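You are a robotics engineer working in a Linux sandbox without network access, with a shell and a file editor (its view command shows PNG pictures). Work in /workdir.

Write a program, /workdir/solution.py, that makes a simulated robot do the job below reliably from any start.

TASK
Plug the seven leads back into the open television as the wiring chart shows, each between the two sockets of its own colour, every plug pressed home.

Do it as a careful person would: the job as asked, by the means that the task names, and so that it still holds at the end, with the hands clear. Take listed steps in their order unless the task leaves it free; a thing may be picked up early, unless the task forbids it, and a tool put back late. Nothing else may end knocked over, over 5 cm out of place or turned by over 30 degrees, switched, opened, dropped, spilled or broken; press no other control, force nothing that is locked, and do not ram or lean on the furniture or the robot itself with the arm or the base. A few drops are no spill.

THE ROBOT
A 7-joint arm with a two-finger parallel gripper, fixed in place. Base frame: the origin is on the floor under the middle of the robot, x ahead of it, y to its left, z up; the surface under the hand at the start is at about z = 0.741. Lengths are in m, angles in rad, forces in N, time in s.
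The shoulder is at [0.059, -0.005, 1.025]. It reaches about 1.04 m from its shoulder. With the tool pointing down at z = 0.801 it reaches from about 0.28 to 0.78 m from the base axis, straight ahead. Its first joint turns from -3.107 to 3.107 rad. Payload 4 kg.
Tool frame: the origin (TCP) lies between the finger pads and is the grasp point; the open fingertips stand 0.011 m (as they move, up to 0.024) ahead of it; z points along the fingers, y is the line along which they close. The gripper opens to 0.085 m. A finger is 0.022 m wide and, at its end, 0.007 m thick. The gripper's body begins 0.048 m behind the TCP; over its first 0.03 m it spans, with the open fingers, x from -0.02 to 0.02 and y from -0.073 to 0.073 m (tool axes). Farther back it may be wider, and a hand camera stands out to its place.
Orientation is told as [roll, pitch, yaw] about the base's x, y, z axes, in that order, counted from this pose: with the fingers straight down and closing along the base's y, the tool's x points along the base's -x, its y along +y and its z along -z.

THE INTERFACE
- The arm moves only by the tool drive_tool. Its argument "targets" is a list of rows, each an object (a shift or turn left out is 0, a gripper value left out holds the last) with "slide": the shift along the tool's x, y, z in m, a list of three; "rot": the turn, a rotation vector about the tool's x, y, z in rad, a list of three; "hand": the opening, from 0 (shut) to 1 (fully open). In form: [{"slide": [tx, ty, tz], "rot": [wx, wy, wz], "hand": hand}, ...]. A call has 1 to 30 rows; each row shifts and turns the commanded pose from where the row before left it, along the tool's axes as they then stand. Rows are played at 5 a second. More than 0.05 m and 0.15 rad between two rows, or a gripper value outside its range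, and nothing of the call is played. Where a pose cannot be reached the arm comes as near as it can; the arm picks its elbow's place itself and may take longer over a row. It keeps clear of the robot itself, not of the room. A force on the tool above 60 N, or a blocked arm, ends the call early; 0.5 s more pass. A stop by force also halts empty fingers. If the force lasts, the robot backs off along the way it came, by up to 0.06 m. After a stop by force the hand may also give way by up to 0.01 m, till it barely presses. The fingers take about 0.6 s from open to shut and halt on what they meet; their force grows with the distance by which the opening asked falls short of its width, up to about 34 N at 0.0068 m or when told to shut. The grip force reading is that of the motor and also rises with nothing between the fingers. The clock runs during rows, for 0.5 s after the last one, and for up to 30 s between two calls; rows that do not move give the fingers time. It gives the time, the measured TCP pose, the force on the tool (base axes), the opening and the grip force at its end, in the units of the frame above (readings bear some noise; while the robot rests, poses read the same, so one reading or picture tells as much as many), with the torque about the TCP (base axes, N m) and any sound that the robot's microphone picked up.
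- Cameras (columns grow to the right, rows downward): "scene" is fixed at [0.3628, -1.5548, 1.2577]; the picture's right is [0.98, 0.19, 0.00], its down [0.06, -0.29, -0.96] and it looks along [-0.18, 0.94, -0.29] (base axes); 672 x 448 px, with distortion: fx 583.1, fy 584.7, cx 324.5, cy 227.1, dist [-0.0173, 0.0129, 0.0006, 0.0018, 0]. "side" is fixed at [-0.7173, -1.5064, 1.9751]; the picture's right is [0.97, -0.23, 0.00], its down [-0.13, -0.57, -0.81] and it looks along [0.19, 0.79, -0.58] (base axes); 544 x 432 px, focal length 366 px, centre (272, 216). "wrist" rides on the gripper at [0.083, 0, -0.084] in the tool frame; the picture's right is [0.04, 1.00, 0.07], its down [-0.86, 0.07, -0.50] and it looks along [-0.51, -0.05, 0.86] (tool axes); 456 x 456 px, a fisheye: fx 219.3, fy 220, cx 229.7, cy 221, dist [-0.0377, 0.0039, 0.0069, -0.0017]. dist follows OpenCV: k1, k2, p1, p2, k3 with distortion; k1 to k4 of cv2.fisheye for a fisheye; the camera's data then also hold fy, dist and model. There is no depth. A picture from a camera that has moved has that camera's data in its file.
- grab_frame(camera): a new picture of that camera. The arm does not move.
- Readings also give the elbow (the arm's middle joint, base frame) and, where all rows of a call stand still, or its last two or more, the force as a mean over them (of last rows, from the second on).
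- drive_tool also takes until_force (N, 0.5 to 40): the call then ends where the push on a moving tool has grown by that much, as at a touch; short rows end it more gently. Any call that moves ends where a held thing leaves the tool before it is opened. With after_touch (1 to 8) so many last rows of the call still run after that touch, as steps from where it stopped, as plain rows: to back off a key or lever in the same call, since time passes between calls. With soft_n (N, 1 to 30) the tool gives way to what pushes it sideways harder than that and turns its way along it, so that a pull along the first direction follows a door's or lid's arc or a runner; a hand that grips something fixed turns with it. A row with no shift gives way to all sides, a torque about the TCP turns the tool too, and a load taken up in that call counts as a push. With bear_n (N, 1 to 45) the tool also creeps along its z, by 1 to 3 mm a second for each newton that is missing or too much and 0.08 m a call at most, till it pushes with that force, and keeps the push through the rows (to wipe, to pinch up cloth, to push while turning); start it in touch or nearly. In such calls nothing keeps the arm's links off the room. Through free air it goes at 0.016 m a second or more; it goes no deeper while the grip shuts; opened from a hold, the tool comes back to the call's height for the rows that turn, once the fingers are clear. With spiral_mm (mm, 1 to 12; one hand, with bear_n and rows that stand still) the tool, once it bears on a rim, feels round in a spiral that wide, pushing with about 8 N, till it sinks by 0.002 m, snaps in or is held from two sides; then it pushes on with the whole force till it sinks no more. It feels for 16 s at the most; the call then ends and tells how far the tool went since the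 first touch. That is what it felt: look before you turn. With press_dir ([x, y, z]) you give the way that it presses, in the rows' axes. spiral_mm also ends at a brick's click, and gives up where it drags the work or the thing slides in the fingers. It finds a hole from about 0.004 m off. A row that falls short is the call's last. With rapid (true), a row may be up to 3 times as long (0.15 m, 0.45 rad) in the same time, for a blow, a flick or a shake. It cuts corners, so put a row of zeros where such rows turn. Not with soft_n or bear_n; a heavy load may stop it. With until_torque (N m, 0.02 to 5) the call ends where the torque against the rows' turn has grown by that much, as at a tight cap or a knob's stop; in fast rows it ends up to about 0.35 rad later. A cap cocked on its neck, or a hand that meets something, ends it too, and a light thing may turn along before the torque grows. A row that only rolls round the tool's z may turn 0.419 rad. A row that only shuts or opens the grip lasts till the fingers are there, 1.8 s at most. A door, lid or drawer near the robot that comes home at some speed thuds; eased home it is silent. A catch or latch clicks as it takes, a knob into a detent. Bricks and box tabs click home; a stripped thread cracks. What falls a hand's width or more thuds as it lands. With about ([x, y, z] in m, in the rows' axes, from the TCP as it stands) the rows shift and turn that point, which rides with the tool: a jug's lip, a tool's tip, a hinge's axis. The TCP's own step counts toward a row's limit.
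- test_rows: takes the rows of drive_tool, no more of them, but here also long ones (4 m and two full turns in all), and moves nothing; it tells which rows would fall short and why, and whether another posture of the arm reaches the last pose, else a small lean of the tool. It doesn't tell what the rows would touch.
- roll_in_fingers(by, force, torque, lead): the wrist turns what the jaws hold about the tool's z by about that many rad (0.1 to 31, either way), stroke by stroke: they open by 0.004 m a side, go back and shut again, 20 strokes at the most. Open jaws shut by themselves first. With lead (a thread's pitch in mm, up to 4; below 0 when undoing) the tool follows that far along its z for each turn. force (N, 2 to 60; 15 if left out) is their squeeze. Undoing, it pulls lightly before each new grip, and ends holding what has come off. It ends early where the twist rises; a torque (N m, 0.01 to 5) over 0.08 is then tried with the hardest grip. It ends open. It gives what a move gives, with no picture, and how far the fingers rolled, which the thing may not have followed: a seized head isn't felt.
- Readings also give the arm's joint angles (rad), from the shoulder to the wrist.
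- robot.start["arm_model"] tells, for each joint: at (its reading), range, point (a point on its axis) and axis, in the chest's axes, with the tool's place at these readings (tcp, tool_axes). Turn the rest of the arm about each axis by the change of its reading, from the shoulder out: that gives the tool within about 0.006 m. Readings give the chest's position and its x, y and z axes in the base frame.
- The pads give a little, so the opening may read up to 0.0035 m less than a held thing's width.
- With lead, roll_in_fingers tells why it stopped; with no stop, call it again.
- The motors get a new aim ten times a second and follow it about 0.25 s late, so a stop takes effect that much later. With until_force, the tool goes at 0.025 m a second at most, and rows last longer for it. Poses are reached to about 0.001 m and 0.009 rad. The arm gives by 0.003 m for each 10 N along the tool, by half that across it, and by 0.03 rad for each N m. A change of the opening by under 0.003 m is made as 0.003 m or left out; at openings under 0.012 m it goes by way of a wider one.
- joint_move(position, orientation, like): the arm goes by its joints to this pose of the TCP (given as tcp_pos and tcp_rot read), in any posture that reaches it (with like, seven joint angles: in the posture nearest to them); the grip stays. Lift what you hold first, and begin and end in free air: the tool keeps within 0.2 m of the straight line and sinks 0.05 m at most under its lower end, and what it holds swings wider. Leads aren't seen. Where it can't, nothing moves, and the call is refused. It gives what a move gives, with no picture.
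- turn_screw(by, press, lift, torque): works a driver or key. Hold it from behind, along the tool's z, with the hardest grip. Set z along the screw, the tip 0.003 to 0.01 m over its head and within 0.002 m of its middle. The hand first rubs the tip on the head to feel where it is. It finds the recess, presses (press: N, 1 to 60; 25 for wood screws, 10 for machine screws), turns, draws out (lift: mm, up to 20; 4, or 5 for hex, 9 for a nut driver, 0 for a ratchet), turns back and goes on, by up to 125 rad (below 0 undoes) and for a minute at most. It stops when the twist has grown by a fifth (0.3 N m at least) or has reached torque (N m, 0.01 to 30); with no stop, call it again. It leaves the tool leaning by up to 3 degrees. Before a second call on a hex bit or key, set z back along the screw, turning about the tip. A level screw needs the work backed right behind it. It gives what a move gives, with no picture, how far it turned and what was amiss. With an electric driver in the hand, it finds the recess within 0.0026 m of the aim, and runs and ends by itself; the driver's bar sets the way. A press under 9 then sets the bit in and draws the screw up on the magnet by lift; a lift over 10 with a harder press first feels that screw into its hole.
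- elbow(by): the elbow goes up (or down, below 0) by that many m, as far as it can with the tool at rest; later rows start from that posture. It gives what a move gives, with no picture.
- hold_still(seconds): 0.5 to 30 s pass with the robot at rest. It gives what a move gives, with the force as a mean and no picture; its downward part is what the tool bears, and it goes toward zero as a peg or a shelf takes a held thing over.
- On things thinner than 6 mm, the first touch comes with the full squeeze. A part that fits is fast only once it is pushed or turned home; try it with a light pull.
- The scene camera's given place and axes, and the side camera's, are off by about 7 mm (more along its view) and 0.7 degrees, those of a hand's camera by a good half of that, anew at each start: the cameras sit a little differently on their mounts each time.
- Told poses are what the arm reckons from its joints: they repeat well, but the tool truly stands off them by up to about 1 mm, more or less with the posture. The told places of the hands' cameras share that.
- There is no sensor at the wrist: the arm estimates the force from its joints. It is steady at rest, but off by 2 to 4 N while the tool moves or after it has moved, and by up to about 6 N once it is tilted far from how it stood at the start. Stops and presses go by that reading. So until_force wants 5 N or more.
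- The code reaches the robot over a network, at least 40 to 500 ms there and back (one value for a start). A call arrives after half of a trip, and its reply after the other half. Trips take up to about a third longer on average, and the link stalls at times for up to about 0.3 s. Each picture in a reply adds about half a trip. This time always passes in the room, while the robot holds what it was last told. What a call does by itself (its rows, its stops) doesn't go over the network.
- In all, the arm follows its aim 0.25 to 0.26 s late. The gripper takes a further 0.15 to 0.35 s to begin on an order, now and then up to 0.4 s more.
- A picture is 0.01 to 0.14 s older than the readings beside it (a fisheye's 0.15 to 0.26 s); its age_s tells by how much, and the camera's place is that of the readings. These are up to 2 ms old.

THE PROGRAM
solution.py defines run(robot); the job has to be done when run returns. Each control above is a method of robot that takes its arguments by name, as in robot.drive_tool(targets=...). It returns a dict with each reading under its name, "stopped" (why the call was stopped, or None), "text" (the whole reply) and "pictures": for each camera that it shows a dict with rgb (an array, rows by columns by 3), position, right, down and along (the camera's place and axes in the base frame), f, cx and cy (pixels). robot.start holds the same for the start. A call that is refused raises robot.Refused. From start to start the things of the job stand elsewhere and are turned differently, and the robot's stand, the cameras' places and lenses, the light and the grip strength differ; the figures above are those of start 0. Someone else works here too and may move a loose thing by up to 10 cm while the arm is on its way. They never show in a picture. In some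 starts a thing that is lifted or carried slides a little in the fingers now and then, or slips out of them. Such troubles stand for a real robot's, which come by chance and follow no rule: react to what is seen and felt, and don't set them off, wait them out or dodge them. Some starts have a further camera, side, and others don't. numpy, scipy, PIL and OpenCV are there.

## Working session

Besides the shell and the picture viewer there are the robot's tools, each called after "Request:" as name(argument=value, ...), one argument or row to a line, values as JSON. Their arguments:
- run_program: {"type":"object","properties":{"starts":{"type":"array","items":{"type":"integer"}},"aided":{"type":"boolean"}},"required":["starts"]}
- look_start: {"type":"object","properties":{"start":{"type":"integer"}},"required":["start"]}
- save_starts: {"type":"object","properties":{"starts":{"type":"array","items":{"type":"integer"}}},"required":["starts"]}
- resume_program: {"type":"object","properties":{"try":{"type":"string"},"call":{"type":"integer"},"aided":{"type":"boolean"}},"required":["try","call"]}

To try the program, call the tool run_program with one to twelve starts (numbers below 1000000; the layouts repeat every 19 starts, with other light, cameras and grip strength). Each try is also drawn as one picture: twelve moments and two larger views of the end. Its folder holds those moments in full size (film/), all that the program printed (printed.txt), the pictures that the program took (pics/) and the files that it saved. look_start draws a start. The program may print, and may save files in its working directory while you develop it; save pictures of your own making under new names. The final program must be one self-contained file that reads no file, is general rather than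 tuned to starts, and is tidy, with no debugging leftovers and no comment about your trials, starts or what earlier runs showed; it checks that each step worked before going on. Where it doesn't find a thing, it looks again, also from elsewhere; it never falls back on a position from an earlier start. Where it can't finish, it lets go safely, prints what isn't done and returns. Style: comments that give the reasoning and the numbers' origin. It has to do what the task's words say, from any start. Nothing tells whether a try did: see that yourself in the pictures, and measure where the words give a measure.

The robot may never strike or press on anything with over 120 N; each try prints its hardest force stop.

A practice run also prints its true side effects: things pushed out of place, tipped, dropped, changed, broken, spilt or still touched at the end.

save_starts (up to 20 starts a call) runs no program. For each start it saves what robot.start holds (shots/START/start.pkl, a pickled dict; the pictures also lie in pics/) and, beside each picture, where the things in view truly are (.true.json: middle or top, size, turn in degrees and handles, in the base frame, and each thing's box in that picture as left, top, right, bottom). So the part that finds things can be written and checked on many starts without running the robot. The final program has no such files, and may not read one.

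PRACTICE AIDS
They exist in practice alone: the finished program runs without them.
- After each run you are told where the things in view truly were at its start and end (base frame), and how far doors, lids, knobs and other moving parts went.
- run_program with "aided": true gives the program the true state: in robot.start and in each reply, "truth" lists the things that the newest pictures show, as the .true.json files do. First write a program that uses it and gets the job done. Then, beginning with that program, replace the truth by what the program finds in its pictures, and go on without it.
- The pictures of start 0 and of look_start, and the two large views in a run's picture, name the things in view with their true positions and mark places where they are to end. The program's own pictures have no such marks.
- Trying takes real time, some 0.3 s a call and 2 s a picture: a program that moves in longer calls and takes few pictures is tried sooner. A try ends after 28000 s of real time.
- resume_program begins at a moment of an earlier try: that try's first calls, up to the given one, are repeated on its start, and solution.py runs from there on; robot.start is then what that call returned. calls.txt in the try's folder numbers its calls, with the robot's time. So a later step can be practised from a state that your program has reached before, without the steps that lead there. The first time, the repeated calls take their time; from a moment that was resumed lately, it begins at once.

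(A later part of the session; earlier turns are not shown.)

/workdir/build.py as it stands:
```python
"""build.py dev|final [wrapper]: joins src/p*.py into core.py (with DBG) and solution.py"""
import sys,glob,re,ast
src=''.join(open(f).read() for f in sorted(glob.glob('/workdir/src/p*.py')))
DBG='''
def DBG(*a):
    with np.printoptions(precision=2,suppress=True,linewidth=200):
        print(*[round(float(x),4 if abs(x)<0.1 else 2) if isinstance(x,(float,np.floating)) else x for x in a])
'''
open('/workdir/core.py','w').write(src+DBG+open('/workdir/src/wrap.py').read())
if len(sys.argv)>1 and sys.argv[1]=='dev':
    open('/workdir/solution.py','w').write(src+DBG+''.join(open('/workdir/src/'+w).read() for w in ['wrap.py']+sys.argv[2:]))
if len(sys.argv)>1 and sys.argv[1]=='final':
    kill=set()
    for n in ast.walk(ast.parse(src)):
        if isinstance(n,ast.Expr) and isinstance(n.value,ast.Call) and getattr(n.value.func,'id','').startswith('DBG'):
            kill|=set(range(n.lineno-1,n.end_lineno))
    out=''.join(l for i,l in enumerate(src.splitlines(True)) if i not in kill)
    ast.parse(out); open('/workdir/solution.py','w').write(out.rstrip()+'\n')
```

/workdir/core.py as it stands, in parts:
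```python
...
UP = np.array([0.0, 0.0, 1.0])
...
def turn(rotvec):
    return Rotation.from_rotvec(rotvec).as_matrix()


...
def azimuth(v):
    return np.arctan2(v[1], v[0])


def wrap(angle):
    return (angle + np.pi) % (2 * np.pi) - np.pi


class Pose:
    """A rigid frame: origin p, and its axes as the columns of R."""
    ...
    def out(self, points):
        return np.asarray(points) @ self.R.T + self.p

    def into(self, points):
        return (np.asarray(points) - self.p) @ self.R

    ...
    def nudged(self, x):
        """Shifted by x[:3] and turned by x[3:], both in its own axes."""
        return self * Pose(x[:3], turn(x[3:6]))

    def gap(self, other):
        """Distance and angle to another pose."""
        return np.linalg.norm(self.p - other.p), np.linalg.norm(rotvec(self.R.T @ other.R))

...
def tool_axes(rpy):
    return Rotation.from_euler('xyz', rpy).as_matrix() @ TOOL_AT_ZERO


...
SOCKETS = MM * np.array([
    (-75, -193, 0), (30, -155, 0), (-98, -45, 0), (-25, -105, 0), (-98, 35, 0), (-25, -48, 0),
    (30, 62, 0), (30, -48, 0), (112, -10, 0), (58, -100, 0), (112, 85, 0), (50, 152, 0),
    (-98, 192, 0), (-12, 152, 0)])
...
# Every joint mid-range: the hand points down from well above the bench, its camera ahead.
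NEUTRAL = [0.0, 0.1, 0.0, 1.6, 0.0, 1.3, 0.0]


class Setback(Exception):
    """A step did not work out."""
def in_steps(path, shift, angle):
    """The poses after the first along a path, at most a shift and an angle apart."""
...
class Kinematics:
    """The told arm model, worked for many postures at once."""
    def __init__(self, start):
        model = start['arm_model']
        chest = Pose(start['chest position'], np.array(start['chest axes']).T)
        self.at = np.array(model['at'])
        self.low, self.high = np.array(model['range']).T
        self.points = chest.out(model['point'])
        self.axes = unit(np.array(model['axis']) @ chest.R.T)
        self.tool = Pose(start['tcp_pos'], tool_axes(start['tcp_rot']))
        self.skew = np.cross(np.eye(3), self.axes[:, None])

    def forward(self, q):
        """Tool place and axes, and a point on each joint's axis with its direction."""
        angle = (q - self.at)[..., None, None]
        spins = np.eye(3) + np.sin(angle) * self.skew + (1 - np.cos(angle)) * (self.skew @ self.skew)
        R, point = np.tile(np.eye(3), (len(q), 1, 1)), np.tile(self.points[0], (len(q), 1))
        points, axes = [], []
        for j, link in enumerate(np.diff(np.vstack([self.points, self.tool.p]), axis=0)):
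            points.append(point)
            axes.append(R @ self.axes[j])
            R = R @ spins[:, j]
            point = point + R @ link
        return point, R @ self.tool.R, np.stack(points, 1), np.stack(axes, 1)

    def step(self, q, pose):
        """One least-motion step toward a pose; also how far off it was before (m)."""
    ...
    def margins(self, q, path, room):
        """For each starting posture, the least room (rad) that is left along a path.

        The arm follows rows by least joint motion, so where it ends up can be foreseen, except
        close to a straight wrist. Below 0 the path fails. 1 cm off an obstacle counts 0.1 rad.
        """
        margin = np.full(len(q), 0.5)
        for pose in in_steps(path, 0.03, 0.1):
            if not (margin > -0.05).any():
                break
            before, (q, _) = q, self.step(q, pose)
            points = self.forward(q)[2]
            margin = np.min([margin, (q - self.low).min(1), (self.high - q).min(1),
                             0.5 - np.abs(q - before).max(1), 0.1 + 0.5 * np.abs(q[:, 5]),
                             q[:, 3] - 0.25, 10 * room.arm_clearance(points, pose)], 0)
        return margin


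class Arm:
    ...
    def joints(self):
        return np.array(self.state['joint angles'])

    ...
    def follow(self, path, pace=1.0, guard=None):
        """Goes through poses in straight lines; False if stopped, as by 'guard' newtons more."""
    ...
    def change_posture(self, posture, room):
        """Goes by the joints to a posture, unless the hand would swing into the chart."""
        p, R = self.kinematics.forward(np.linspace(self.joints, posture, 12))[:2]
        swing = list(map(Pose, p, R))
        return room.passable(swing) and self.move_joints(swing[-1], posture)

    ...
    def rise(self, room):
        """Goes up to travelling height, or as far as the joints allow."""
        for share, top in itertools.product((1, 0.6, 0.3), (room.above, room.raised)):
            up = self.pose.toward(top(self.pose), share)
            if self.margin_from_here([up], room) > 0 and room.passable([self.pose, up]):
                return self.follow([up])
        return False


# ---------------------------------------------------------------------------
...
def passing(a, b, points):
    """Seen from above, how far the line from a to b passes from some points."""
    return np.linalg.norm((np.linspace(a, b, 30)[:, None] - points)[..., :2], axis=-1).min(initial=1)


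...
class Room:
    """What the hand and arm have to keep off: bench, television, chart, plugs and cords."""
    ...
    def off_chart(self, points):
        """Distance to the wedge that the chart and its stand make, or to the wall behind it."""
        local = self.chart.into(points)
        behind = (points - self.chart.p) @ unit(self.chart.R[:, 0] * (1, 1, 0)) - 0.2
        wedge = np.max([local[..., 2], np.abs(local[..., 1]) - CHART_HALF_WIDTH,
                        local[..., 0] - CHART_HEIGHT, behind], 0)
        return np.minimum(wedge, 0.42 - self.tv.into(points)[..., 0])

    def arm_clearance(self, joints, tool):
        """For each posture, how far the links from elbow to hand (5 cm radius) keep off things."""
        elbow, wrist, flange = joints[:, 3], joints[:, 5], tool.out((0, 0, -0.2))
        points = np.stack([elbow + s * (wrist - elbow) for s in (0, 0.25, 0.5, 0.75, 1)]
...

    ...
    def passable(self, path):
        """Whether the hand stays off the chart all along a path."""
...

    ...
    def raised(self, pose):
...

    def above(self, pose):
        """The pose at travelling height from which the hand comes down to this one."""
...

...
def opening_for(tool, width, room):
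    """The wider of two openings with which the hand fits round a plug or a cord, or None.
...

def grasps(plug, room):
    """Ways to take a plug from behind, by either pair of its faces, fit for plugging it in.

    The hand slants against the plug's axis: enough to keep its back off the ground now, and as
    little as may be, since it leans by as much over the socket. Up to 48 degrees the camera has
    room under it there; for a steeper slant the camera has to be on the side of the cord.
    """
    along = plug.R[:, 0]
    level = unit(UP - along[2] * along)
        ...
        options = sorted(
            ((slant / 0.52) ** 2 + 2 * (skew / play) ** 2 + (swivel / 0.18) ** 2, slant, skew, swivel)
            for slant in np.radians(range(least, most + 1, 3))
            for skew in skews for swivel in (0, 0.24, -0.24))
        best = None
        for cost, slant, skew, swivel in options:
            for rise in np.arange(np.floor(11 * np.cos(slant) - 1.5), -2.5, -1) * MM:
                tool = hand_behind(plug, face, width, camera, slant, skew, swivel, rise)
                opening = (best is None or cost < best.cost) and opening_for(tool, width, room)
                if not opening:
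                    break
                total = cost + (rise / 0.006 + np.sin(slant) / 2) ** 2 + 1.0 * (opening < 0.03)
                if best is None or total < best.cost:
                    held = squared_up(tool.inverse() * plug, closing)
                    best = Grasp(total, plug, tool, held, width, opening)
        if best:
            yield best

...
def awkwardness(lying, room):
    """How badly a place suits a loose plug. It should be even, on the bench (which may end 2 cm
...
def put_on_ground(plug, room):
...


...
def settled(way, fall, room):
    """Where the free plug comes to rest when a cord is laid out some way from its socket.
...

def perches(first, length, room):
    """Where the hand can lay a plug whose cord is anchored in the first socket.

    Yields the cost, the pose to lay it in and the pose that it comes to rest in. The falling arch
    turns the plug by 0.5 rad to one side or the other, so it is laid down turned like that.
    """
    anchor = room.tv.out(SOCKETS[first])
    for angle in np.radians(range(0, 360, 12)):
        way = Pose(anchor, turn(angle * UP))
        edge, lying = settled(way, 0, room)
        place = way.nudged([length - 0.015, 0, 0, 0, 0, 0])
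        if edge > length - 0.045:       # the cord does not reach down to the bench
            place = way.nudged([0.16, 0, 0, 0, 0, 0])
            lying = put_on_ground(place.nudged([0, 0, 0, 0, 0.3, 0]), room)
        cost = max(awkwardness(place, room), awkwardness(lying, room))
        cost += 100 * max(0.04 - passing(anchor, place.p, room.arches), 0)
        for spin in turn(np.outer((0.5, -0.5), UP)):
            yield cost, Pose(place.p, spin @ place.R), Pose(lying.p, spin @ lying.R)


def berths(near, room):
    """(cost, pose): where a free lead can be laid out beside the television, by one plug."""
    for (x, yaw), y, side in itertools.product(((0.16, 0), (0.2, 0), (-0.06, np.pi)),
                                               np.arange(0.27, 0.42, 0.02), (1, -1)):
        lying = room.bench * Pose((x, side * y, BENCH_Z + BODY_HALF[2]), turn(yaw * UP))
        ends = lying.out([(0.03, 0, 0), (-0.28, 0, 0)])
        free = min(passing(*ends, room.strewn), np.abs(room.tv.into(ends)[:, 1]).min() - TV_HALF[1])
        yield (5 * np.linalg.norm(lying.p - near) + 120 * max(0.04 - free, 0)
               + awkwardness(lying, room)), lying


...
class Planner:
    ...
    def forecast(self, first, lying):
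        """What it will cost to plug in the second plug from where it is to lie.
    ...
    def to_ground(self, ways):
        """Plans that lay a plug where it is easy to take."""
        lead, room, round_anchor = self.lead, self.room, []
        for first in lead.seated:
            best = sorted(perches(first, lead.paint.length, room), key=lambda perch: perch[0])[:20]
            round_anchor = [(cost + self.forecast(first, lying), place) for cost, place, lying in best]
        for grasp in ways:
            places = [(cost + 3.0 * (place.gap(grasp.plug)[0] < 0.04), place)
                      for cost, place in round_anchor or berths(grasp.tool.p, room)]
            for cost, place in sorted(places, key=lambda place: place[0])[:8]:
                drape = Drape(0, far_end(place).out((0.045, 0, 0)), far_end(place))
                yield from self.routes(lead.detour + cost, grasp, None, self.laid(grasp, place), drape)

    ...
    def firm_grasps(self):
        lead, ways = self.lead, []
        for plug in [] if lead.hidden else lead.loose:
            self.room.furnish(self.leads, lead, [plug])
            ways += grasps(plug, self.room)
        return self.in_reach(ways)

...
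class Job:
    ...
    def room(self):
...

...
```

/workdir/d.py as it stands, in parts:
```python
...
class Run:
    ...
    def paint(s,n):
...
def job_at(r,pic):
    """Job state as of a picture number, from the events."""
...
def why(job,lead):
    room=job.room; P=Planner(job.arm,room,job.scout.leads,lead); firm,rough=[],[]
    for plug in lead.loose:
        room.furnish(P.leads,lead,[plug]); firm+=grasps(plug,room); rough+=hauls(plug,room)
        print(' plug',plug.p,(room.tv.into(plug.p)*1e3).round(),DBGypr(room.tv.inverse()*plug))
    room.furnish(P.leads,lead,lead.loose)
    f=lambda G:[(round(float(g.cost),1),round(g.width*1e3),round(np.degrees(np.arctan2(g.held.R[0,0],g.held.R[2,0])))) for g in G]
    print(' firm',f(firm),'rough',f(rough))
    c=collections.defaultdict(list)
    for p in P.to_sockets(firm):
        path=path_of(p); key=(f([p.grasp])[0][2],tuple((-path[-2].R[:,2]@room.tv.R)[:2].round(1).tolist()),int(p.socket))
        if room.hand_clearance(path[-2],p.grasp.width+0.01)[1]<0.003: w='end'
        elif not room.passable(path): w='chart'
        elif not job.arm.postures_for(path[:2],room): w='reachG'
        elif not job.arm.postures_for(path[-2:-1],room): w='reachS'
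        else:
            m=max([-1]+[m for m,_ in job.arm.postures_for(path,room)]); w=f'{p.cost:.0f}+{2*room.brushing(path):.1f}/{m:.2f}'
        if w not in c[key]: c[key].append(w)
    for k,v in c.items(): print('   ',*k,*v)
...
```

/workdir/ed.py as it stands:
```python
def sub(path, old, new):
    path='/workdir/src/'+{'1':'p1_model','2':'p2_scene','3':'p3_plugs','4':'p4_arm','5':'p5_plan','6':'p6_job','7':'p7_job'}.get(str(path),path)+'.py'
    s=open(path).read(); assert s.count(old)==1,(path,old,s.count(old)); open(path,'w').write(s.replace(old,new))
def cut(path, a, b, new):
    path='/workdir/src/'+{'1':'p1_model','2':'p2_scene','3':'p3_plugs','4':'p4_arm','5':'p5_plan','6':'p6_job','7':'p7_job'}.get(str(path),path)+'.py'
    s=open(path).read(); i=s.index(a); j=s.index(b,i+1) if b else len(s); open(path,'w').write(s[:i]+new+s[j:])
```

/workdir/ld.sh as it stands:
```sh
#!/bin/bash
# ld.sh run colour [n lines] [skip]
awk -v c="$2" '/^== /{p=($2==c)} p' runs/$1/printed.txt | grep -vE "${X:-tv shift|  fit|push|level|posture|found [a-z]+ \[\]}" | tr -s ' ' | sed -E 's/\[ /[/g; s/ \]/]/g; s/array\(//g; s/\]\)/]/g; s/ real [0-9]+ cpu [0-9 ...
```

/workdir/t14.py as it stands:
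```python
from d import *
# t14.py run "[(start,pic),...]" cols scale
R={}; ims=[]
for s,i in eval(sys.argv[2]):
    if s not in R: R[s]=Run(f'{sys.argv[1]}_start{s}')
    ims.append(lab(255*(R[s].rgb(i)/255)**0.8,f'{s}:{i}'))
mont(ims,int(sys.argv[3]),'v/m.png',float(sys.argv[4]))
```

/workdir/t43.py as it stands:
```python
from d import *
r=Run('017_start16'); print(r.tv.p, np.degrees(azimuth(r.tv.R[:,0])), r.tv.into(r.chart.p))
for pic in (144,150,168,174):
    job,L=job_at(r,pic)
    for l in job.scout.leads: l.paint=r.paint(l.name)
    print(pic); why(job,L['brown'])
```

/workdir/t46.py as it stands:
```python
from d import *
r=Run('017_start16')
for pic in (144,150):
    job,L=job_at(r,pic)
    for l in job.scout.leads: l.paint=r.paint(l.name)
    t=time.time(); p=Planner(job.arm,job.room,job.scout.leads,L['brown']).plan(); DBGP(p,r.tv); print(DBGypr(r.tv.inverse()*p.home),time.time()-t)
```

View /workdir/runs/018_start16/film.png

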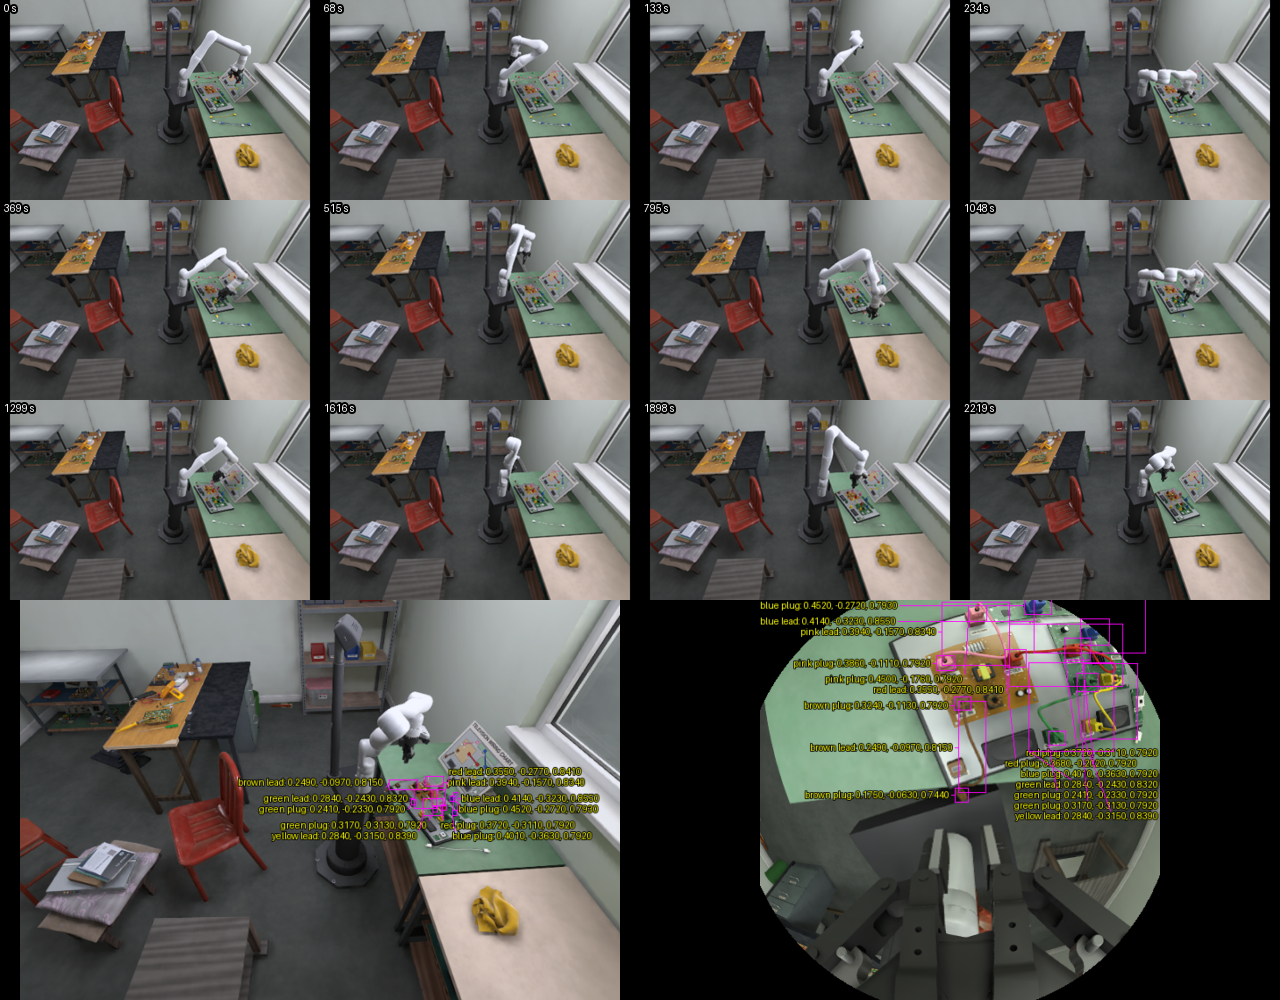

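```bash
cd /workdir; export OMP_NUM_THREADS=1 OPENBLAS_NUM_THREADS=1; cat > t47.py <<'E'
from d import *
r=Run(sys.argv[1]); np.set_printoptions(precision=2)
for i in range(int(sys.argv[2]),int(sys.argv[3])):
    c=r.L['calls'][i]
    if len(c)<3: print(i,c[0],'refused'); continue
    o=c[2]
    if 'tcp_pos' not in o: print(i,'pic'); continue
    R=tool_axes(o['tcp_rot'])
    print(i,c[0][0],c[1].get('targets'),c[1].get('until_force',''),(r.tv.into(o['tcp_pos'])*1e3).round().astype(int),(R[:,2]@r.tv.R).round(1),np.round(o['ft_force']).astype(int),round(o['grip_width']*1e3),np.round(o['joint angles'],1),o.get('heard') or '',(o['stopped'] or '')[:50])
E
python3 t47.py 018_start16 106 128 | tr -s ' '; python3 t14.py 018 "[(16,20),(16,21),(16,22),(16,23)]" 4 0.8
```

```text
106 j None [-68 313 193] [ 0. 0. -1.] [ 1 -1 -1] 28 [-0.5 0.9 -1.9 2. 0.8 1.5 -0.2] 
107 d 4 [-69 313 39] [-0. 0. -1.] [ 0 -1 1] 28 [-0.3 1.1 -1.6 2.2 1.2 1.3 -0.4] 
108 d 1 [-68 313 41] [-0. 0. -1.] [1 0 0] 28 [-0.3 1.1 -1.6 2.2 1.2 1.3 -0.4] 
109 pic
110 d 2 [-68 313 41] [-0. 0. -1.] [1 0 0] 34 [-0.3 1.1 -1.6 2.2 1.2 1.3 -0.4] 
111 joint_move refused
112 d 14 [ 24 302 46] [ 0.3 0.6 -0.7] [0 0 0] 34 [-1. 1.6 -1.6 2.5 2. 0.9 -0.6] 
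113 d 3 8 [ 23 303 5] [ 0.3 0.6 -0.7] [ 1 1 -1] 34 [-1. 1.7 -1.5 2.5 2.1 0.9 -0.6] 
114 d 1 [ 23 303 6] [ 0.3 0.6 -0.7] [ 1 1 -1] 34 [-1. 1.7 -1.5 2.5 2.1 0.9 -0.6] 
115 pic
116 d 1 [ 23 302 5] [ 0.3 0.6 -0.7] [ 0 1 -2] 34 [-1. 1.7 -1.5 2.5 2.1 0.9 -0.6] 
117 d 2 8 [ 23 302 -13] [ 0.3 0.6 -0.7] [0 1 1] 34 [-1. 1.7 -1.5 2.5 2.2 1. -0.6] 
118 d 1 [ 23 302 -13] [ 0.3 0.6 -0.7] [0 1 1] 34 [-1. 1.7 -1.5 2.5 2.2 1. -0.6] 
119 pic
120 d 2 [ 23 302 -13] [ 0.3 0.6 -0.7] [0 1 1] 18 [-1. 1.7 -1.5 2.5 2.2 1. -0.6] 
121 d 2 15 [ 22 302 6] [ 0.3 0.6 -0.7] [-1 2 0] 18 [-1. 1.7 -1.5 2.5 2.1 0.9 -0.6] 
122 d 26 18 [ 41 336 19] [-0.2 0.7 -0.7] [0 1 0] 18 [-0.8 1.7 -1.7 2. 1.2 1.1 0.7] 
123 d 3 6 [ 38 336 -10] [-0.2 0.7 -0.7] [0 0 1] 18 [-0.8 1.7 -1.6 2. 1.2 1. 0.7] 
124 d 2 [ 38 336 -10] [-0.2 0.7 -0.7] [0 0 1] 28 [-0.8 1.7 -1.6 2. 1.2 1. 0.7] 
125 d 2 10 [ 40 326 25] [-0.2 0.7 -0.7] [ 2 2 -1] 28 [-0.9 1.7 -1.7 2. 1.2 1.1 0.7] 
126 j None [-82 30 223] [-0. -0. -1.] [ 1 0 -1] 28 [-0.6 -0.1 -0. 2.1 0. 1.2 0.1] 
127 d 3 [-82 29 224] [ 0.3 -0.1 -1. ] [ 1 -1 0] 28 [-0.4 -0.3 0.1 2.3 -0. 0.9 0.1] 
```

View /workdir/v/m.png

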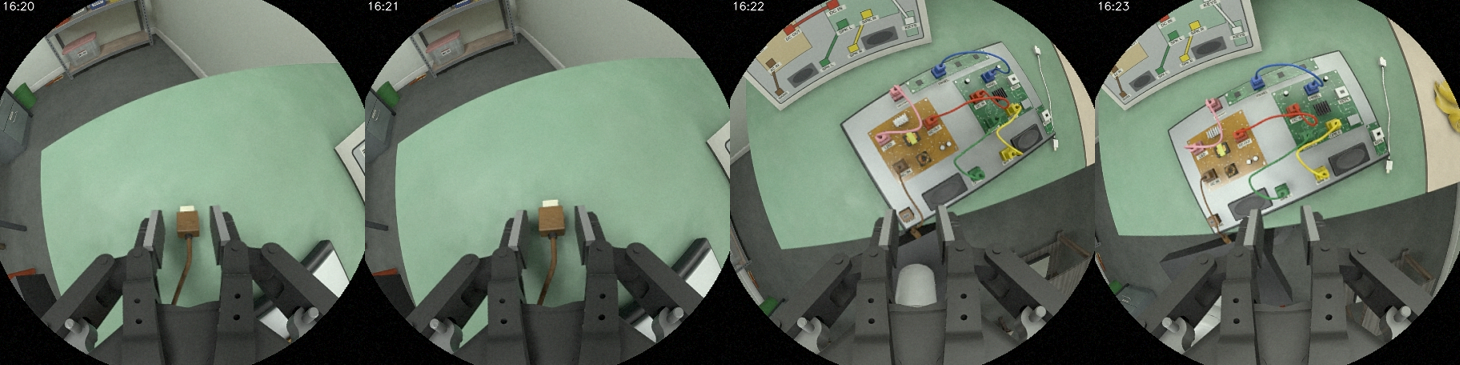

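```bash
cd /workdir; export OMP_NUM_THREADS=1 OPENBLAS_NUM_THREADS=1; cat > t48.py <<'E'
from d import *
r=Run(sys.argv[1]); np.set_printoptions(precision=2)
job,L=job_at(r,int(sys.argv[3])); arm=job.arm; arm.state=dict(arm.state,**r.L['calls'][int(sys.argv[2])][2]); room=job.room; K=arm.kinematics
print(K.low,K.high)
def show(path):
    q=arm.joints[None]
    for pose in in_steps([arm.pose]+path,0.03,0.1):
        b,(q,_)=q,K.step(q,pose); pts=K.forward(q)[2]
        print(q[0],'lim',min((q-K.low).min(),(K.high-q).min()).round(2),'step',np.abs(q-b).max().round(2),'clr',room.arm_clearance(pts,pose)*10,'elbow',pts[0,3],'wrist',pts[0,5])
show([room.above(arm.pose)]); print(); show([room.raised(arm.pose)])
print(room.passable([arm.pose]*2), room.off_chart(arm.pose.out(room.hull)).min())
E
python3 t48.py 018_start16 125 21
cat > t49.py <<'E'
from d import *
# joint moves that start low
for f in sorted(glob.glob(f'runs/{sys.argv[1]}_start*')):
    r=Run(f[5:]); room=Room(r.tv,r.chart); last=None; out=[]; n=0; ref=0
    for i,c in enumerate(r.L['calls']):
        if len(c)<3: ref+=1; continue
        if c[0]=='joint_move' and last:
            n+=1; P=Pose(last['tcp_pos'],tool_axes(last['tcp_rot'])); h=r.tv.into(P.out(room.hull))[:,2].min()
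            if h<0.16: out.append((i,round(h*1e3)))
        if 'tcp_pos' in c[2]: last=c[2]
    print(f[5:],n,'refused',ref,out)
E
python3 t49.py 017
```

```text
[-3.05 -2.2  -3.05  0.03 -3.05 -2.04 -3.05] [3.05 2.2  3.05 2.53 3.05 2.04 3.05]
[-1.    1.58 -1.6   2.3   1.23  0.91  0.2 ] lim 0.23 step 0.5 clr [1.81] elbow [ 0.28 -0.36  1.03] wrist [ 0.36 -0.06  1.04]
[-1.02  1.45 -1.56  2.53  1.37  0.73 -0.3 ] lim -0.0 step 0.5 clr [1.93] elbow [ 0.27 -0.36  1.08] wrist [ 0.29 -0.05  1.06]
[-0.96  1.31 -1.56  2.67  1.56  0.6  -0.8 ] lim -0.14 step 0.5 clr [2.31] elbow [ 0.28 -0.34  1.14] wrist [ 0.24 -0.03  1.07]
[-0.86  1.22 -1.62  2.76  1.78  0.59 -1.3 ] lim -0.23 step 0.5 clr [2.53] elbow [ 0.31 -0.31  1.18] wrist [ 0.21 -0.02  1.09]
[-0.71  1.16 -1.75  2.82  1.92  0.7  -1.8 ] lim -0.29 step 0.5 clr [2.73] elbow [ 0.34 -0.26  1.2 ] wrist [ 0.19 -0.    1.1 ]
[-0.48  1.03 -1.89  2.86  1.97  0.85 -2.3 ] lim -0.33 step 0.5 clr [3.13] elbow [ 0.37 -0.18  1.25] wrist [0.16 0.02 1.12]
[-0.21  0.75 -1.96  2.83  1.89  0.93 -2.8 ] lim -0.3 step 0.5 clr [3.39] elbow [ 0.33 -0.07  1.34] wrist [0.12 0.06 1.15]
[-0.07  0.33 -1.93  2.48  1.39  0.73 -2.92] lim 0.06 step 0.5 clr [3.91] elbow [ 0.19 -0.02  1.42] wrist [0.05 0.17 1.22]

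[-1.    1.58 -1.6   2.3   1.22  0.92  0.2 ] lim 0.23 step 0.5 clr [1.8] elbow [ 0.28 -0.36  1.03] wrist [ 0.36 -0.06  1.04]
[-1.03  1.44 -1.58  2.52  1.3   0.74 -0.3 ] lim 0.01 step 0.5 clr [1.91] elbow [ 0.27 -0.36  1.09] wrist [ 0.29 -0.05  1.06]
[-0.97  1.27 -1.6   2.66  1.4   0.58 -0.8 ] lim -0.13 step 0.5 clr [2.28] elbow [ 0.28 -0.34  1.16] wrist [ 0.24 -0.03  1.08]
[-0.87  1.07 -1.67  2.73  1.49  0.45 -1.3 ] lim -0.2 step 0.5 clr [2.6] elbow [ 0.29 -0.29  1.23] wrist [ 0.21 -0.01  1.11]
[-0.78  0.79 -1.83  2.73  1.44  0.32 -1.8 ] lim -0.2 step 0.5 clr [2.93] elbow [ 0.26 -0.22  1.33] wrist [0.18 0.03 1.15]
[-0.76  0.72 -2.08  2.62  0.94  0.41 -1.75] lim -0.09 step 0.5 clr [3.3] elbow [ 0.25 -0.2   1.35] wrist [0.17 0.06 1.19]
True 0.15402724763916562
017_start12 31 refused 10 []
017_start13 27 refused 0 []
017_start14 22 refused 0 []
017_start15 26 refused 0 []
017_start16 41 refused 3 []
017_start17 24 refused 1 []
017_start18 25 refused 2 []
017_start21 32 refused 1 []
017_start22 35 refused 1 []
017_start23 37 refused 0 []
017_start25 32 refused 0 []
017_start26 36 refused 1 []
```

```bash
cd /workdir; export OMP_NUM_THREADS=1 OPENBLAS_NUM_THREADS=1; python3 - <<'E'
from d import *
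for n in ('017_start16','018_start16'):
    s=Run(n).L['start']; m=s['arm_model']; print(m['at'],s['joint angles'],m['tcp'],s['tcp_pos'],m['tool_axes'],tool_axes(s['tcp_rot']).round(3).tolist())
E
python3 t44.py 018
```

```text
[-0.08308, 0.50004, 0.63111, 1.40621, -0.29514, 1.32994, -2.41588] [-0.084, 0.499, 0.632, 1.407, -0.295, 1.33, -2.416] [0.4961, -0.2212, -0.0187] [0.496, -0.2211, 1.0062] [[-1.0, -0.0001, 0.0], [-0.0001, 1.0, -0.0005], [0.0, -0.0005, -1.0]] [[-1.0, 0.0, 0.0], [0.0, 1.0, 0.0], [0.0, 0.0, -1.0]]
[-0.08308, 0.50004, 0.63111, 1.40621, -0.29514, 1.32994, -2.41588] [-0.314, -0.291, 0.197, 2.274, 0.037, 0.862, 0.072] [0.4961, -0.2212, -0.0187] [0.2847, -0.1303, 1.0048] [[-1.0, -0.0001, 0.0], [-0.0001, 1.0, -0.0005], [0.0, -0.0005, -1.0]] [[0.873, -0.409, 0.264], [-0.393, -0.912, -0.114], [0.288, -0.004, -0.958]]
018_start16 brown r170 az111 dy-37 ro-5 | r202 az77 dy29 ro-5 | r169 az77 dy-20 ro1 12
018_start16 brown r169 az77 dy-20 ro1 | r202 az77 dy29 ro1 | r168 az76 dy-13 ro0 12
```

```bash
cd /workdir; export OMP_NUM_THREADS=1 OPENBLAS_NUM_THREADS=1; cat > e5.py <<'E'
from ed import *
sub(4,"self.tool = Pose(start['tcp_pos'], tool_axes(start['tcp_rot']))","self.tool = chest * Pose(model['tcp'], np.array(model['tool_axes']).T)")
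sub(4,'''    def forward(self, q):''','''    def spans(self, pose):
        """Whether the elbow can bend as a hand pose needs: a quick first test of reach."""
        shoulder, elbow, wrist = self.points[1::2]
        upper, lower, span = np.linalg.norm(
            [elbow - shoulder, wrist - elbow, pose.out(self.tool.into(wrist)) - shoulder], axis=1)
        cosine = (span ** 2 - upper ** 2 - lower ** 2) / (2 * upper * lower)
        return np.cos(self.high[3] - 0.08) < cosine < np.cos(STRAIGHT_ELBOW + 0.08)

    def forward(self, q):''')
sub(4,"q[:, 3] - 0.25, 10 *","q[:, 3] - STRAIGHT_ELBOW, 10 *")
sub(4,"1.6, 0.0, 1.3, 0.0]\n","1.6, 0.0, 1.3, 0.0]\n# With less bend than this, a small move of the hand swings the elbow far.\nSTRAIGHT_ELBOW = 0.25\n")
sub(4,'''unless the hand would swing into the chart."""''','''unless the hand would sweep the cords or the chart."""''')
sub(4,"        return room.passable(swing) and self.move_joints","        aloft = room.raised(self.pose).gap(self.pose)[0] < 0.06\n        return aloft and room.passable(swing) and self.move_joints")
sub(4,'''                return self.follow([up])
        return False''','''                return self.follow([up])
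        # Left to itself the arm comes as near as it can, and its spare joint may get it there.
        up = room.raised(self.pose)
        return room.passable([self.pose, up]) and self.follow([up], 0.5, 15)''')
sub(5,"def grasps(plug, room):","def grasps(plug, room, spans):")
sub(5,"                opening = (best is None or cost < best.cost) and opening_for(tool, width, room)\n","                promising = (best is None or cost < best.cost) and spans(tool)\n                opening = promising and opening_for(tool, width, room)\n")
sub(5,"ways += grasps(plug, self.room)","ways += grasps(plug, self.room, self.arm.kinematics.spans)")
cut(5,'def perches(','def berths(','''def perches(plug, first, length, room):
    """Where the hand can lay a plug whose cord is anchored in the first socket.

    Yields the cost, the pose to lay it in and the pose that it comes to rest in. The arch falls
    back to the side that it lies on now, and turns the plug as before.
    """
    anchor = room.tv.out(SOCKETS[first])
    askew = turn(np.clip(wrap(azimuth(plug.R[:, 0]) - azimuth(plug.p - anchor)), -0.55, 0.55) * UP)
    for angle in np.radians(range(0, 360, 12)):
        way = Pose(anchor, turn(angle * UP))
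        edge, lying = settled(way, 0, room)
        place = way.nudged([length - 0.015, 0, 0, 0, 0, 0])
        if edge > length - 0.045:       # the cord does not reach down to the bench
            place = way.nudged([0.16, 0, 0, 0, 0, 0])
            lying = put_on_ground(place.nudged([0, 0, 0, 0, 0.3, 0]), room)
        cost = max(awkwardness(place, room), awkwardness(lying, room))
        cost += 100 * max(0.04 - passing(anchor, place.p, room.arches), 0)
        yield cost + 3.0 * (lying.gap(plug)[0] < 0.025), place, Pose(lying.p, askew @ lying.R)


''')
sub(5,'''        for first in lead.seated:
            best = sorted(perches(first, lead.paint.length, room), key=lambda perch: perch[0])[:20]
            round_anchor = [(cost + self.forecast(first, lying), place) for cost, place, lying in best]
''','''        if ways and lead.seated:
            first = lead.seated[0]
            found = perches(ways[0].plug, first, lead.paint.length, room)
            for cost, place, lying in sorted(found, key=lambda perch: perch[0])[:12]:
                round_anchor.append((cost + self.forecast(first, lying), place))
''')
E
python3 e5.py; sed -i 's/firm+=grasps(plug,room)/firm+=grasps(plug,room,job.arm.kinematics.spans)/' d.py; python3 build.py; python3 - <<'E'
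from d import *
r=Run('017_start16'); K=Kinematics(r.L['start']); print(K.points, K.tool.into(K.points[5]))
s,e,w=K.points[1::2]; a,b=np.linalg.norm([e-s,w-e],axis=1); D=[]
for c in r.L['calls'][::20]:
    if len(c)>2 and 'tcp_pos' in c[2]:
        P=Pose(c[2]['tcp_pos'],tool_axes(c[2]['tcp_rot'])); d=np.linalg.norm(P.out(K.tool.into(w))-s)
        D.append((np.arccos((d*d-a*a-b*b)/2/a/b)-c[2]['joint angles'][3], np.linalg.norm(K.forward(np.array([c[2]['joint angles']]))[0][0]-P.p)))
print(np.min(D,0),np.max(D,0))
E
python3 t46.py; python3 t43.py | grep -v reach; ls v/sq*
```

```text
[[ 0.0601  0.0001  0.8966]
 [ 0.0597 -0.0053  1.025 ]
 [ 0.1596 -0.02    1.2096]
 [ 0.2639 -0.0234  1.3924]
 [ 0.419  -0.1529  1.341 ]
 [ 0.4961 -0.221   1.3158]
 [ 0.4962 -0.221   1.1483]] [ 0.0001 -0.0002 -0.3095]
[-0.0314  0.0001] [0.0403 0.0012]
   plan 11.72 plug [-74 311] GROUND [111 313] w 12 slant -77 g 0.0 tail 0 lean [-0. -0.] lying None yaw -0.38 orbit -1.03
[53 13 -2] 3.945324420928955
   plan 7.17 plug [-24 315] socket [-98 192] w 18 slant -57 g 3.67 tail 0 lean [0.8 0. ] lying None yaw -1.03 orbit 1.03
[ 0 90  0] 0.23787546157836914
[ 0.3615 -0.1631  0.7869] -4.659905433803441 [ 0.2185  0.0746 -0.0405]
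144
 plug [0.3124 0.153  0.7548] [-74. 311. -32.] [75 13 -2]
 firm [(6.3, 18, -63)] rough [(0.0, 12, -77), (0.0, 12, 77)]
    -63 (0.9, -0.0) 12 end
150
 plug [0.3632 0.1526 0.755 ] [-24. 315. -32.] [59 18 -1]
 firm [(4.4, 18, 48), (3.7, 18, -57)] rough [(0.0, 12, -72), (0.0, 12, 72)]
    48 (0.7, -0.0) 12 5+0.3/0.10 16+0.8/0.10 6+0.3/-1.00 27+1.1/0.03
    -57 (0.8, 0.0) 12 4+0.3/0.10 16+0.8/0.10 5+0.3/-1.00 27+0.8/0.08
168
 plug [0.3731 0.1559 0.7554] [-14. 319. -31.] [62 21  0]
 firm [(3.1, 18, 33), (3.3, 18, 36), (2.9, 18, -51)] rough [(0.0, 12, -69), (0.0, 12, 69)]
    33 (0.5, -0.0) 12 4+0.2/0.11 15+0.9/0.11 5+0.2/-1.00 25+0.9/-1.00
    36 (0.6, -0.0) 12 4+0.2/0.12 15+0.8/0.12 5+0.2/-1.00 25+0.9/-1.00
    -51 (0.8, -0.0) 12 4+0.2/0.11 15+0.8/0.11 5+0.2/-1.00 25+0.8/0.09
174
 plug [0.3698 0.1554 0.7557] [-17. 318. -31.] [64 22  0]
 firm [(2.6, 18, 18), (3.3, 18, 36), (2.9, 18, -51)] rough [(0.0, 12, -68), (0.0, 12, 68)]
    18 (0.3, -0.0) 12 4+0.0/0.01 14+1.1/0.09 4+0.0/-1.00 24+1.1/-1.00
    36 (0.6, -0.0) 12 4+0.2/0.14 15+0.8/0.14 5+0.2/-1.00 25+0.9/0.09
    -51 (0.8, 0.0) 12 4+0.2/0.12 15+0.8/0.12 5+0.2/-1.00 25+0.8/0.11
v/sq10.pkl
v/sq11.pkl
v/sq19.pkl
v/sq20.pkl
v/sq21.pkl
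v/sq22.pkl
v/sq23.pkl
v/sq24.pkl
v/sq25.pkl
v/sq26.pkl
v/sq8.pkl
v/sq9.pkl<sys>:0: UserWarning: Gimbal lock detected. Setting third angle to zero since it is not possible to uniquely determine all angles.
```

```bash
cd /workdir; python3 build.py dev x1.py; python3 -c "import ast;ast.parse(open('solution.py').read())"
```

```text
(no output)
```

Request:
resume_program(
  try="017_start16",
  call=773,
  aided=true,
)

```text
start 16: the program ran to its end; ended at 1735 s after 117 calls; force stops 0; side effects: none; picture: runs/019_start16/film.png
truly, at the start (base frame, m): brown lead middle [0.432, 0.095, 0.749]; brown plug middle [0.31, 0.126, 0.752], turned -104.0 degrees; brown plug middle [0.554, 0.067, 0.752], turned -104.0 degrees; pink lead middle [0.41, 0.167, 0.749]; pink plug middle [0.286, 0.172, 0.752], turned -92.0 degrees; pink plug middle [0.534, 0.162, 0.752], turned -94.0 degrees; red lead middle [0.512, 0.162, 0.751]; red plug middle [0.393, 0.217, 0.752], turned -124.0 degrees; red plug middle [0.641, 0.133, 0.752], turned -98.0 degrees; blue lead middle [0.371, -0.55, 0.75]; blue plug middle [0.25, -0.5, 0.754], turned -112.0 degrees; blue plug middle [0.493, -0.599, 0.752], turned -113.0 degrees; green lead middle [0.494, 0.24, 0.749]; green plug middle [0.36, 0.244, 0.752], turned -91.0 degrees; green plug middle [0.628, 0.239, 0.752], turned -91.0 degrees; yellow lead middle [0.316, -0.433, 0.749]
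truly, at the end (base frame, m): brown lead middle [0.3, 0.0, 0.844]; brown plug middle [0.362, -0.011, 0.792], turned 86.0 degrees; brown plug middle [0.28, 0.036, 0.792], turned -93.0 degrees; pink lead middle [0.427, -0.063, 0.834]; pink plug middle [0.48, -0.087, 0.792], turned 86.0 degrees; pink plug middle [0.424, -0.016, 0.792], turned -95.0 degrees; red lead middle [0.375, -0.177, 0.841]; red plug middle [0.388, -0.213, 0.792], turned 85.0 degrees; red plug middle [0.397, -0.104, 0.792], turned -93.0 degrees; blue lead middle [0.429, -0.23, 0.855]; blue plug middle [0.473, -0.183, 0.793], turned -94.0 degrees; blue plug middle [0.412, -0.267, 0.792], turned -94.0 degrees; green lead middle [0.308, -0.135, 0.832]; green plug middle [0.267, -0.121, 0.792], turned 83.0 degrees; green plug middle [0.333, -0.209, 0.792], turned -96.0 degrees; yellow lead middle [0.301, -0.207, 0.839]
                                                                                                                                                                                                                                                                                                                                                                                                                                                                                                                                                                                                                                                                                                                                                                                                                                                                                                                                                                                                                                                                                                                                                                                                                                                                                                                                                                                                                                                                                                                                                          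                                                                                                                                                                                                                                                                                                                                                                                                                                                                                                                                                                                                                                                                                                                                                                                                                                                                                                                                                                                                                                        .
```

```bash
cd /workdir; export OMP_NUM_THREADS=1 OPENBLAS_NUM_THREADS=1; X='fit|push|level|near|found|posture' bash ld.sh 019_start16 brown 90; python3 t44.py 019; X='fit|found|posture|near' bash ld.sh 017_start26 blue 30 38; python3 t14.py 017 "[(26,103),(26,104),(26,105),(26,106),(26,107),(26,108)]" 3 0.9
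```

```text
== brown 1 t 1576 pic 10 call 38
 tv shift [0.25 -0.39 0.] 0.0004
 seen brown 3 [[-72 311 -32] [-73 311 -32]] [74 12 -3] T [0.2 -0.9 -0.] tilt 77
 plan 112 plug [-73 312] GROUND [111 313] w 12 slant -78 g 0.0 tail 0 lean [-0. -0.] lying None yaw -0.37 orbit -1.02
 width 0.0184 wanted 0.012 [1.3 -0.7 -0.6]
== brown 1 t 1653 pic 16 call 69
 tv shift [0.35 -0.4 0.] 0.0005
 seen brown 3 [[110 312 -30] [76 284 -31]] [21 17 2] T [0.5 0.4 -0.] tilt 72
 plan 5.38 plug [76 284] socket [-98 192] w 18 slant 48 g 2.6 tail 0 lean [0.7 -0.] lying None yaw -0.34 orbit 1.68
 width 0.0179 wanted 0.018 [2. -1. 0.3]
 held [0.11 -0. 0.05] [0. 0.12 0.] 0.0179 T [1. 0.4 -0.3] tilt 73
 held [-0.04 0. 0.04] [0. -0.45 -0.] 0.0179 T [0.8 -0.3 0.] tilt 1
 feel [0. 0.2 -0.33] 1.09
END pic 24 call 117
 .
019_start16 brown r171 az111 dy-37 ro-3 | r202 az53 dy-0 ro-3 | r159 az56 dy-35 ro2 12
 level 1.99 [-0.2 0.9 1.]
 level 0.2 [1. 0.2 7.4]
 feel [-0. 0.15 0.01] 1.01
 push [1.01 0.15 0.01] [-4.3 -0.76 -0.4] False
 push [1.01 0.18 0.11] [-8.9 -0.72 -0.95] False
 push [1.01 0.05 0.04] [-12 0.05 -0.46] False
 push [1.11 -0.01 0.17] [-17 0.11 -0.91] False
 push [1.31 -0.09 0.61] [-22 -0.21 -1.24] False
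 push [1.71 -0.24 1.81] [-22 1.06 -0.16] False
 push [2.01 -0.54 2.21] [-25 1.19 -0.42] False
 push [2.51 -0.58 2.75] [-26 -0.89 0.32] False
 push [4. -1.22 4.41] [-29 -1.83 1.02] False
 push [6.3 1.28 6.06] [-271 1.09 4.74] False
 push [8.2 1.13 5.58] [-291 1.94 3.74] False
 push [9.4 1.42 5.81] [-291 3.35 5.29] False
 push [10 1.47 6.32] [-322 3.59 5.74] False
 push [5.51 0.32 -0.14] [-1.1 -0.7 0.11] False
 push [5.51 0.32 -0.14] [-5.9 0.05 -0.13] False
 push [5.61 0.28 0.08] [-10 0.25 -0.83] False
 push [5.71 0.31 0.18] [-14 0.48 -1.43] False
 push [6.11 0.52 0.53] [-18 -0.68 -1.08] False
 push [6.21 0.36 0.69] [-23 1.61 -1.79] False
 push [6.21 0.46 0.66] [-27 0.65 -1.82] False
 push [7.3 0.48 2.43] [-28 -0.19 2.62] False
 push [8.8 0.23 3.66] [-29 -1.15 1.86] False
 push [10 0.49 4.84] [-281 1.26 5.62] False
 plan 7.42 plug [264 -151] GROUND [76 -166] w 18 slant 25 g 0.81 tail 0 lean [0.2 0.8] lying None yaw -1.8 orbit 0.21
blue lead: its plug slipped in the fingers
 tv shift [0.18 -0.25 0.] -0.0003
slots {0: 4 1: 6 8: 3 9: 5 10: 6 11: 5 12: 2 13: 6}
```

View /workdir/v/m.png

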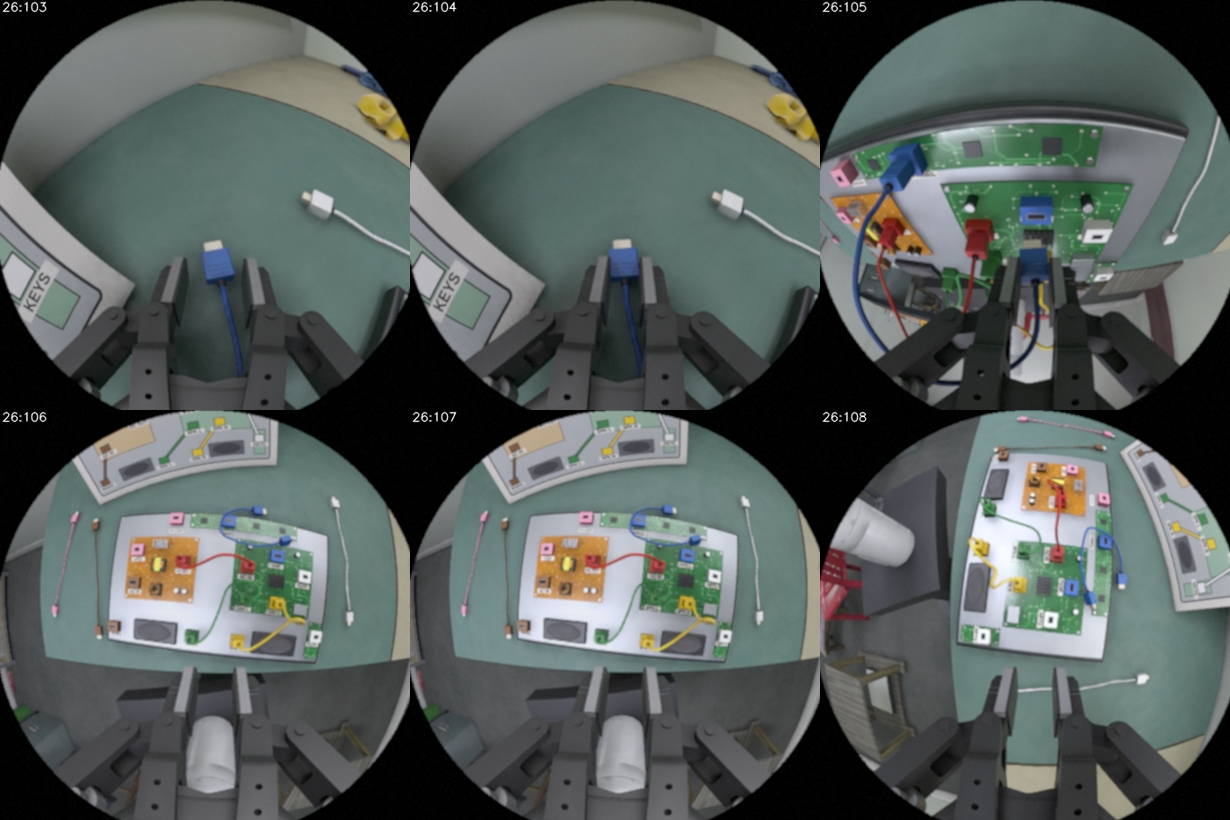

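```bash
cd /workdir; cp -r src src_v5; python3 build.py final; awk 'length>100{print FILENAME":"FNR": "$0}' src/p*.py | grep -v DBG | sed 's/^src\/p\([0-9]\)_[a-z]*.py/\1/'; wc solution.py
```

```text
3:116:             [painted, paint.metal[index], np.clip(1.6 - rgb.max(-1) / 80, 0, 1), free])), (0, 0), 1.2)
3:521:     views = sorted(views, key=lambda view: np.linalg.norm(view.camera.p - plug.out((-0.1, 0, 0))))[:7]
3:528:         way = unit(ahead + random.normal(size=end.shape) * random.choice((0.1, 0.2, 0.4, 0.8), (len(end), 1)))
3:575:         total, weights = total + (weight * paint.any_face[paint.index(rgb)]).sum(), weights + weight.sum()
4:54:         spins = np.eye(3) + np.sin(angle) * self.skew + (1 - np.cos(angle)) * (self.skew @ self.skew)
5:21:     return np.linalg.norm((np.linspace(a, b, 30)[:, None] - points)[..., :2], axis=-1).min(initial=1)
5:73:             np.maximum.at(heights, cells, np.maximum(points[:, 2] - 2 * MM, self.bare[cells] + 3 * MM))
5:210:             ((slant / 0.52) ** 2 + 2 * (skew / play) ** 2 + (swivel / 0.18) ** 2, slant, skew, swivel)
5:254:     """Ways to take the cord behind a plug, for one that the hand cannot get at or that is hidden."""
5:323:     the side 'fall' of the x axis; with the cord veering a little that way, the free plug stays flat.
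5:486:                 yield plan._replace(lying=drape.lying, pinned=corner is not None, route=functools.partial(
5:525:         """The pose in which the hand can let go of what it holds, for the plug to lie at a place."""
5:532:         return home.shifted(np.clip(0.002 - min(pads, rest - 0.003), 0.002 + 0.2 * grasp.tail, 0.04) * UP)
5:547:                 yield from self.routes(lead.detour + cost, grasp, None, self.laid(grasp, place), drape)
6:36:         return np.reshape([*(plug.p for plug in self.loose), *(self.cord.points if self.cord else [])],
6:101:                      (0, 0.33, 2, 0.3), (-0.1, 0.27, 3, 0.4), (0.1, 0.27, 3, -0.1), (0.1, 0.27, 2, 0.6),
6:130:             choices.append((sum(0.4 + plug.p[2] - pose.p[2] for pose in poses) - 0.02 * rank, poses))
6:149:             if merit > least and not is_socket and all(np.linalg.norm(plug.p - p) > 0.02 for p in known):
6:165:         """Traces a lead's cord from its known plugs; with only one known, says where the other is."""
6:167:         lead.cord = trace_cord(views, lead.paint, self.room.air_under_cord, *plugs) if plugs else None
6:194:             lead.burdens = [points.mean(0) for other, points in crossings if len(points) and showing(
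6:199:         """A lead that lies loose on the television, where it would be tied in by others, or None."""
7:209:         grasp = grasp._replace(held=squared_up(grasp.held, 1 + off.argmin()), width=widths[off.argmin()])
7:292:             if min(room.hand_clearance(low, arm.opening)) > 0.004 and arm.margin_from_here([low], room) > 0:
7:296:         ways = ((0.02, 1, 0), (0.08, 0.3, 0), (0, 1, 1.5), (0, 1, -1.5), (-0.08, 1, 0), (0, 1, 3), (0, 1, -3))
7:297:         for (opening, guard), (sway, share, yaw) in itertools.product(((None, 8), (0.045, 12)), ways):
7:354:                 self.take_turn(Planner(self.arm, self.room, self.scout.leads, lead, lead is not wanted))
  2497  15643 122196 solution.py
```

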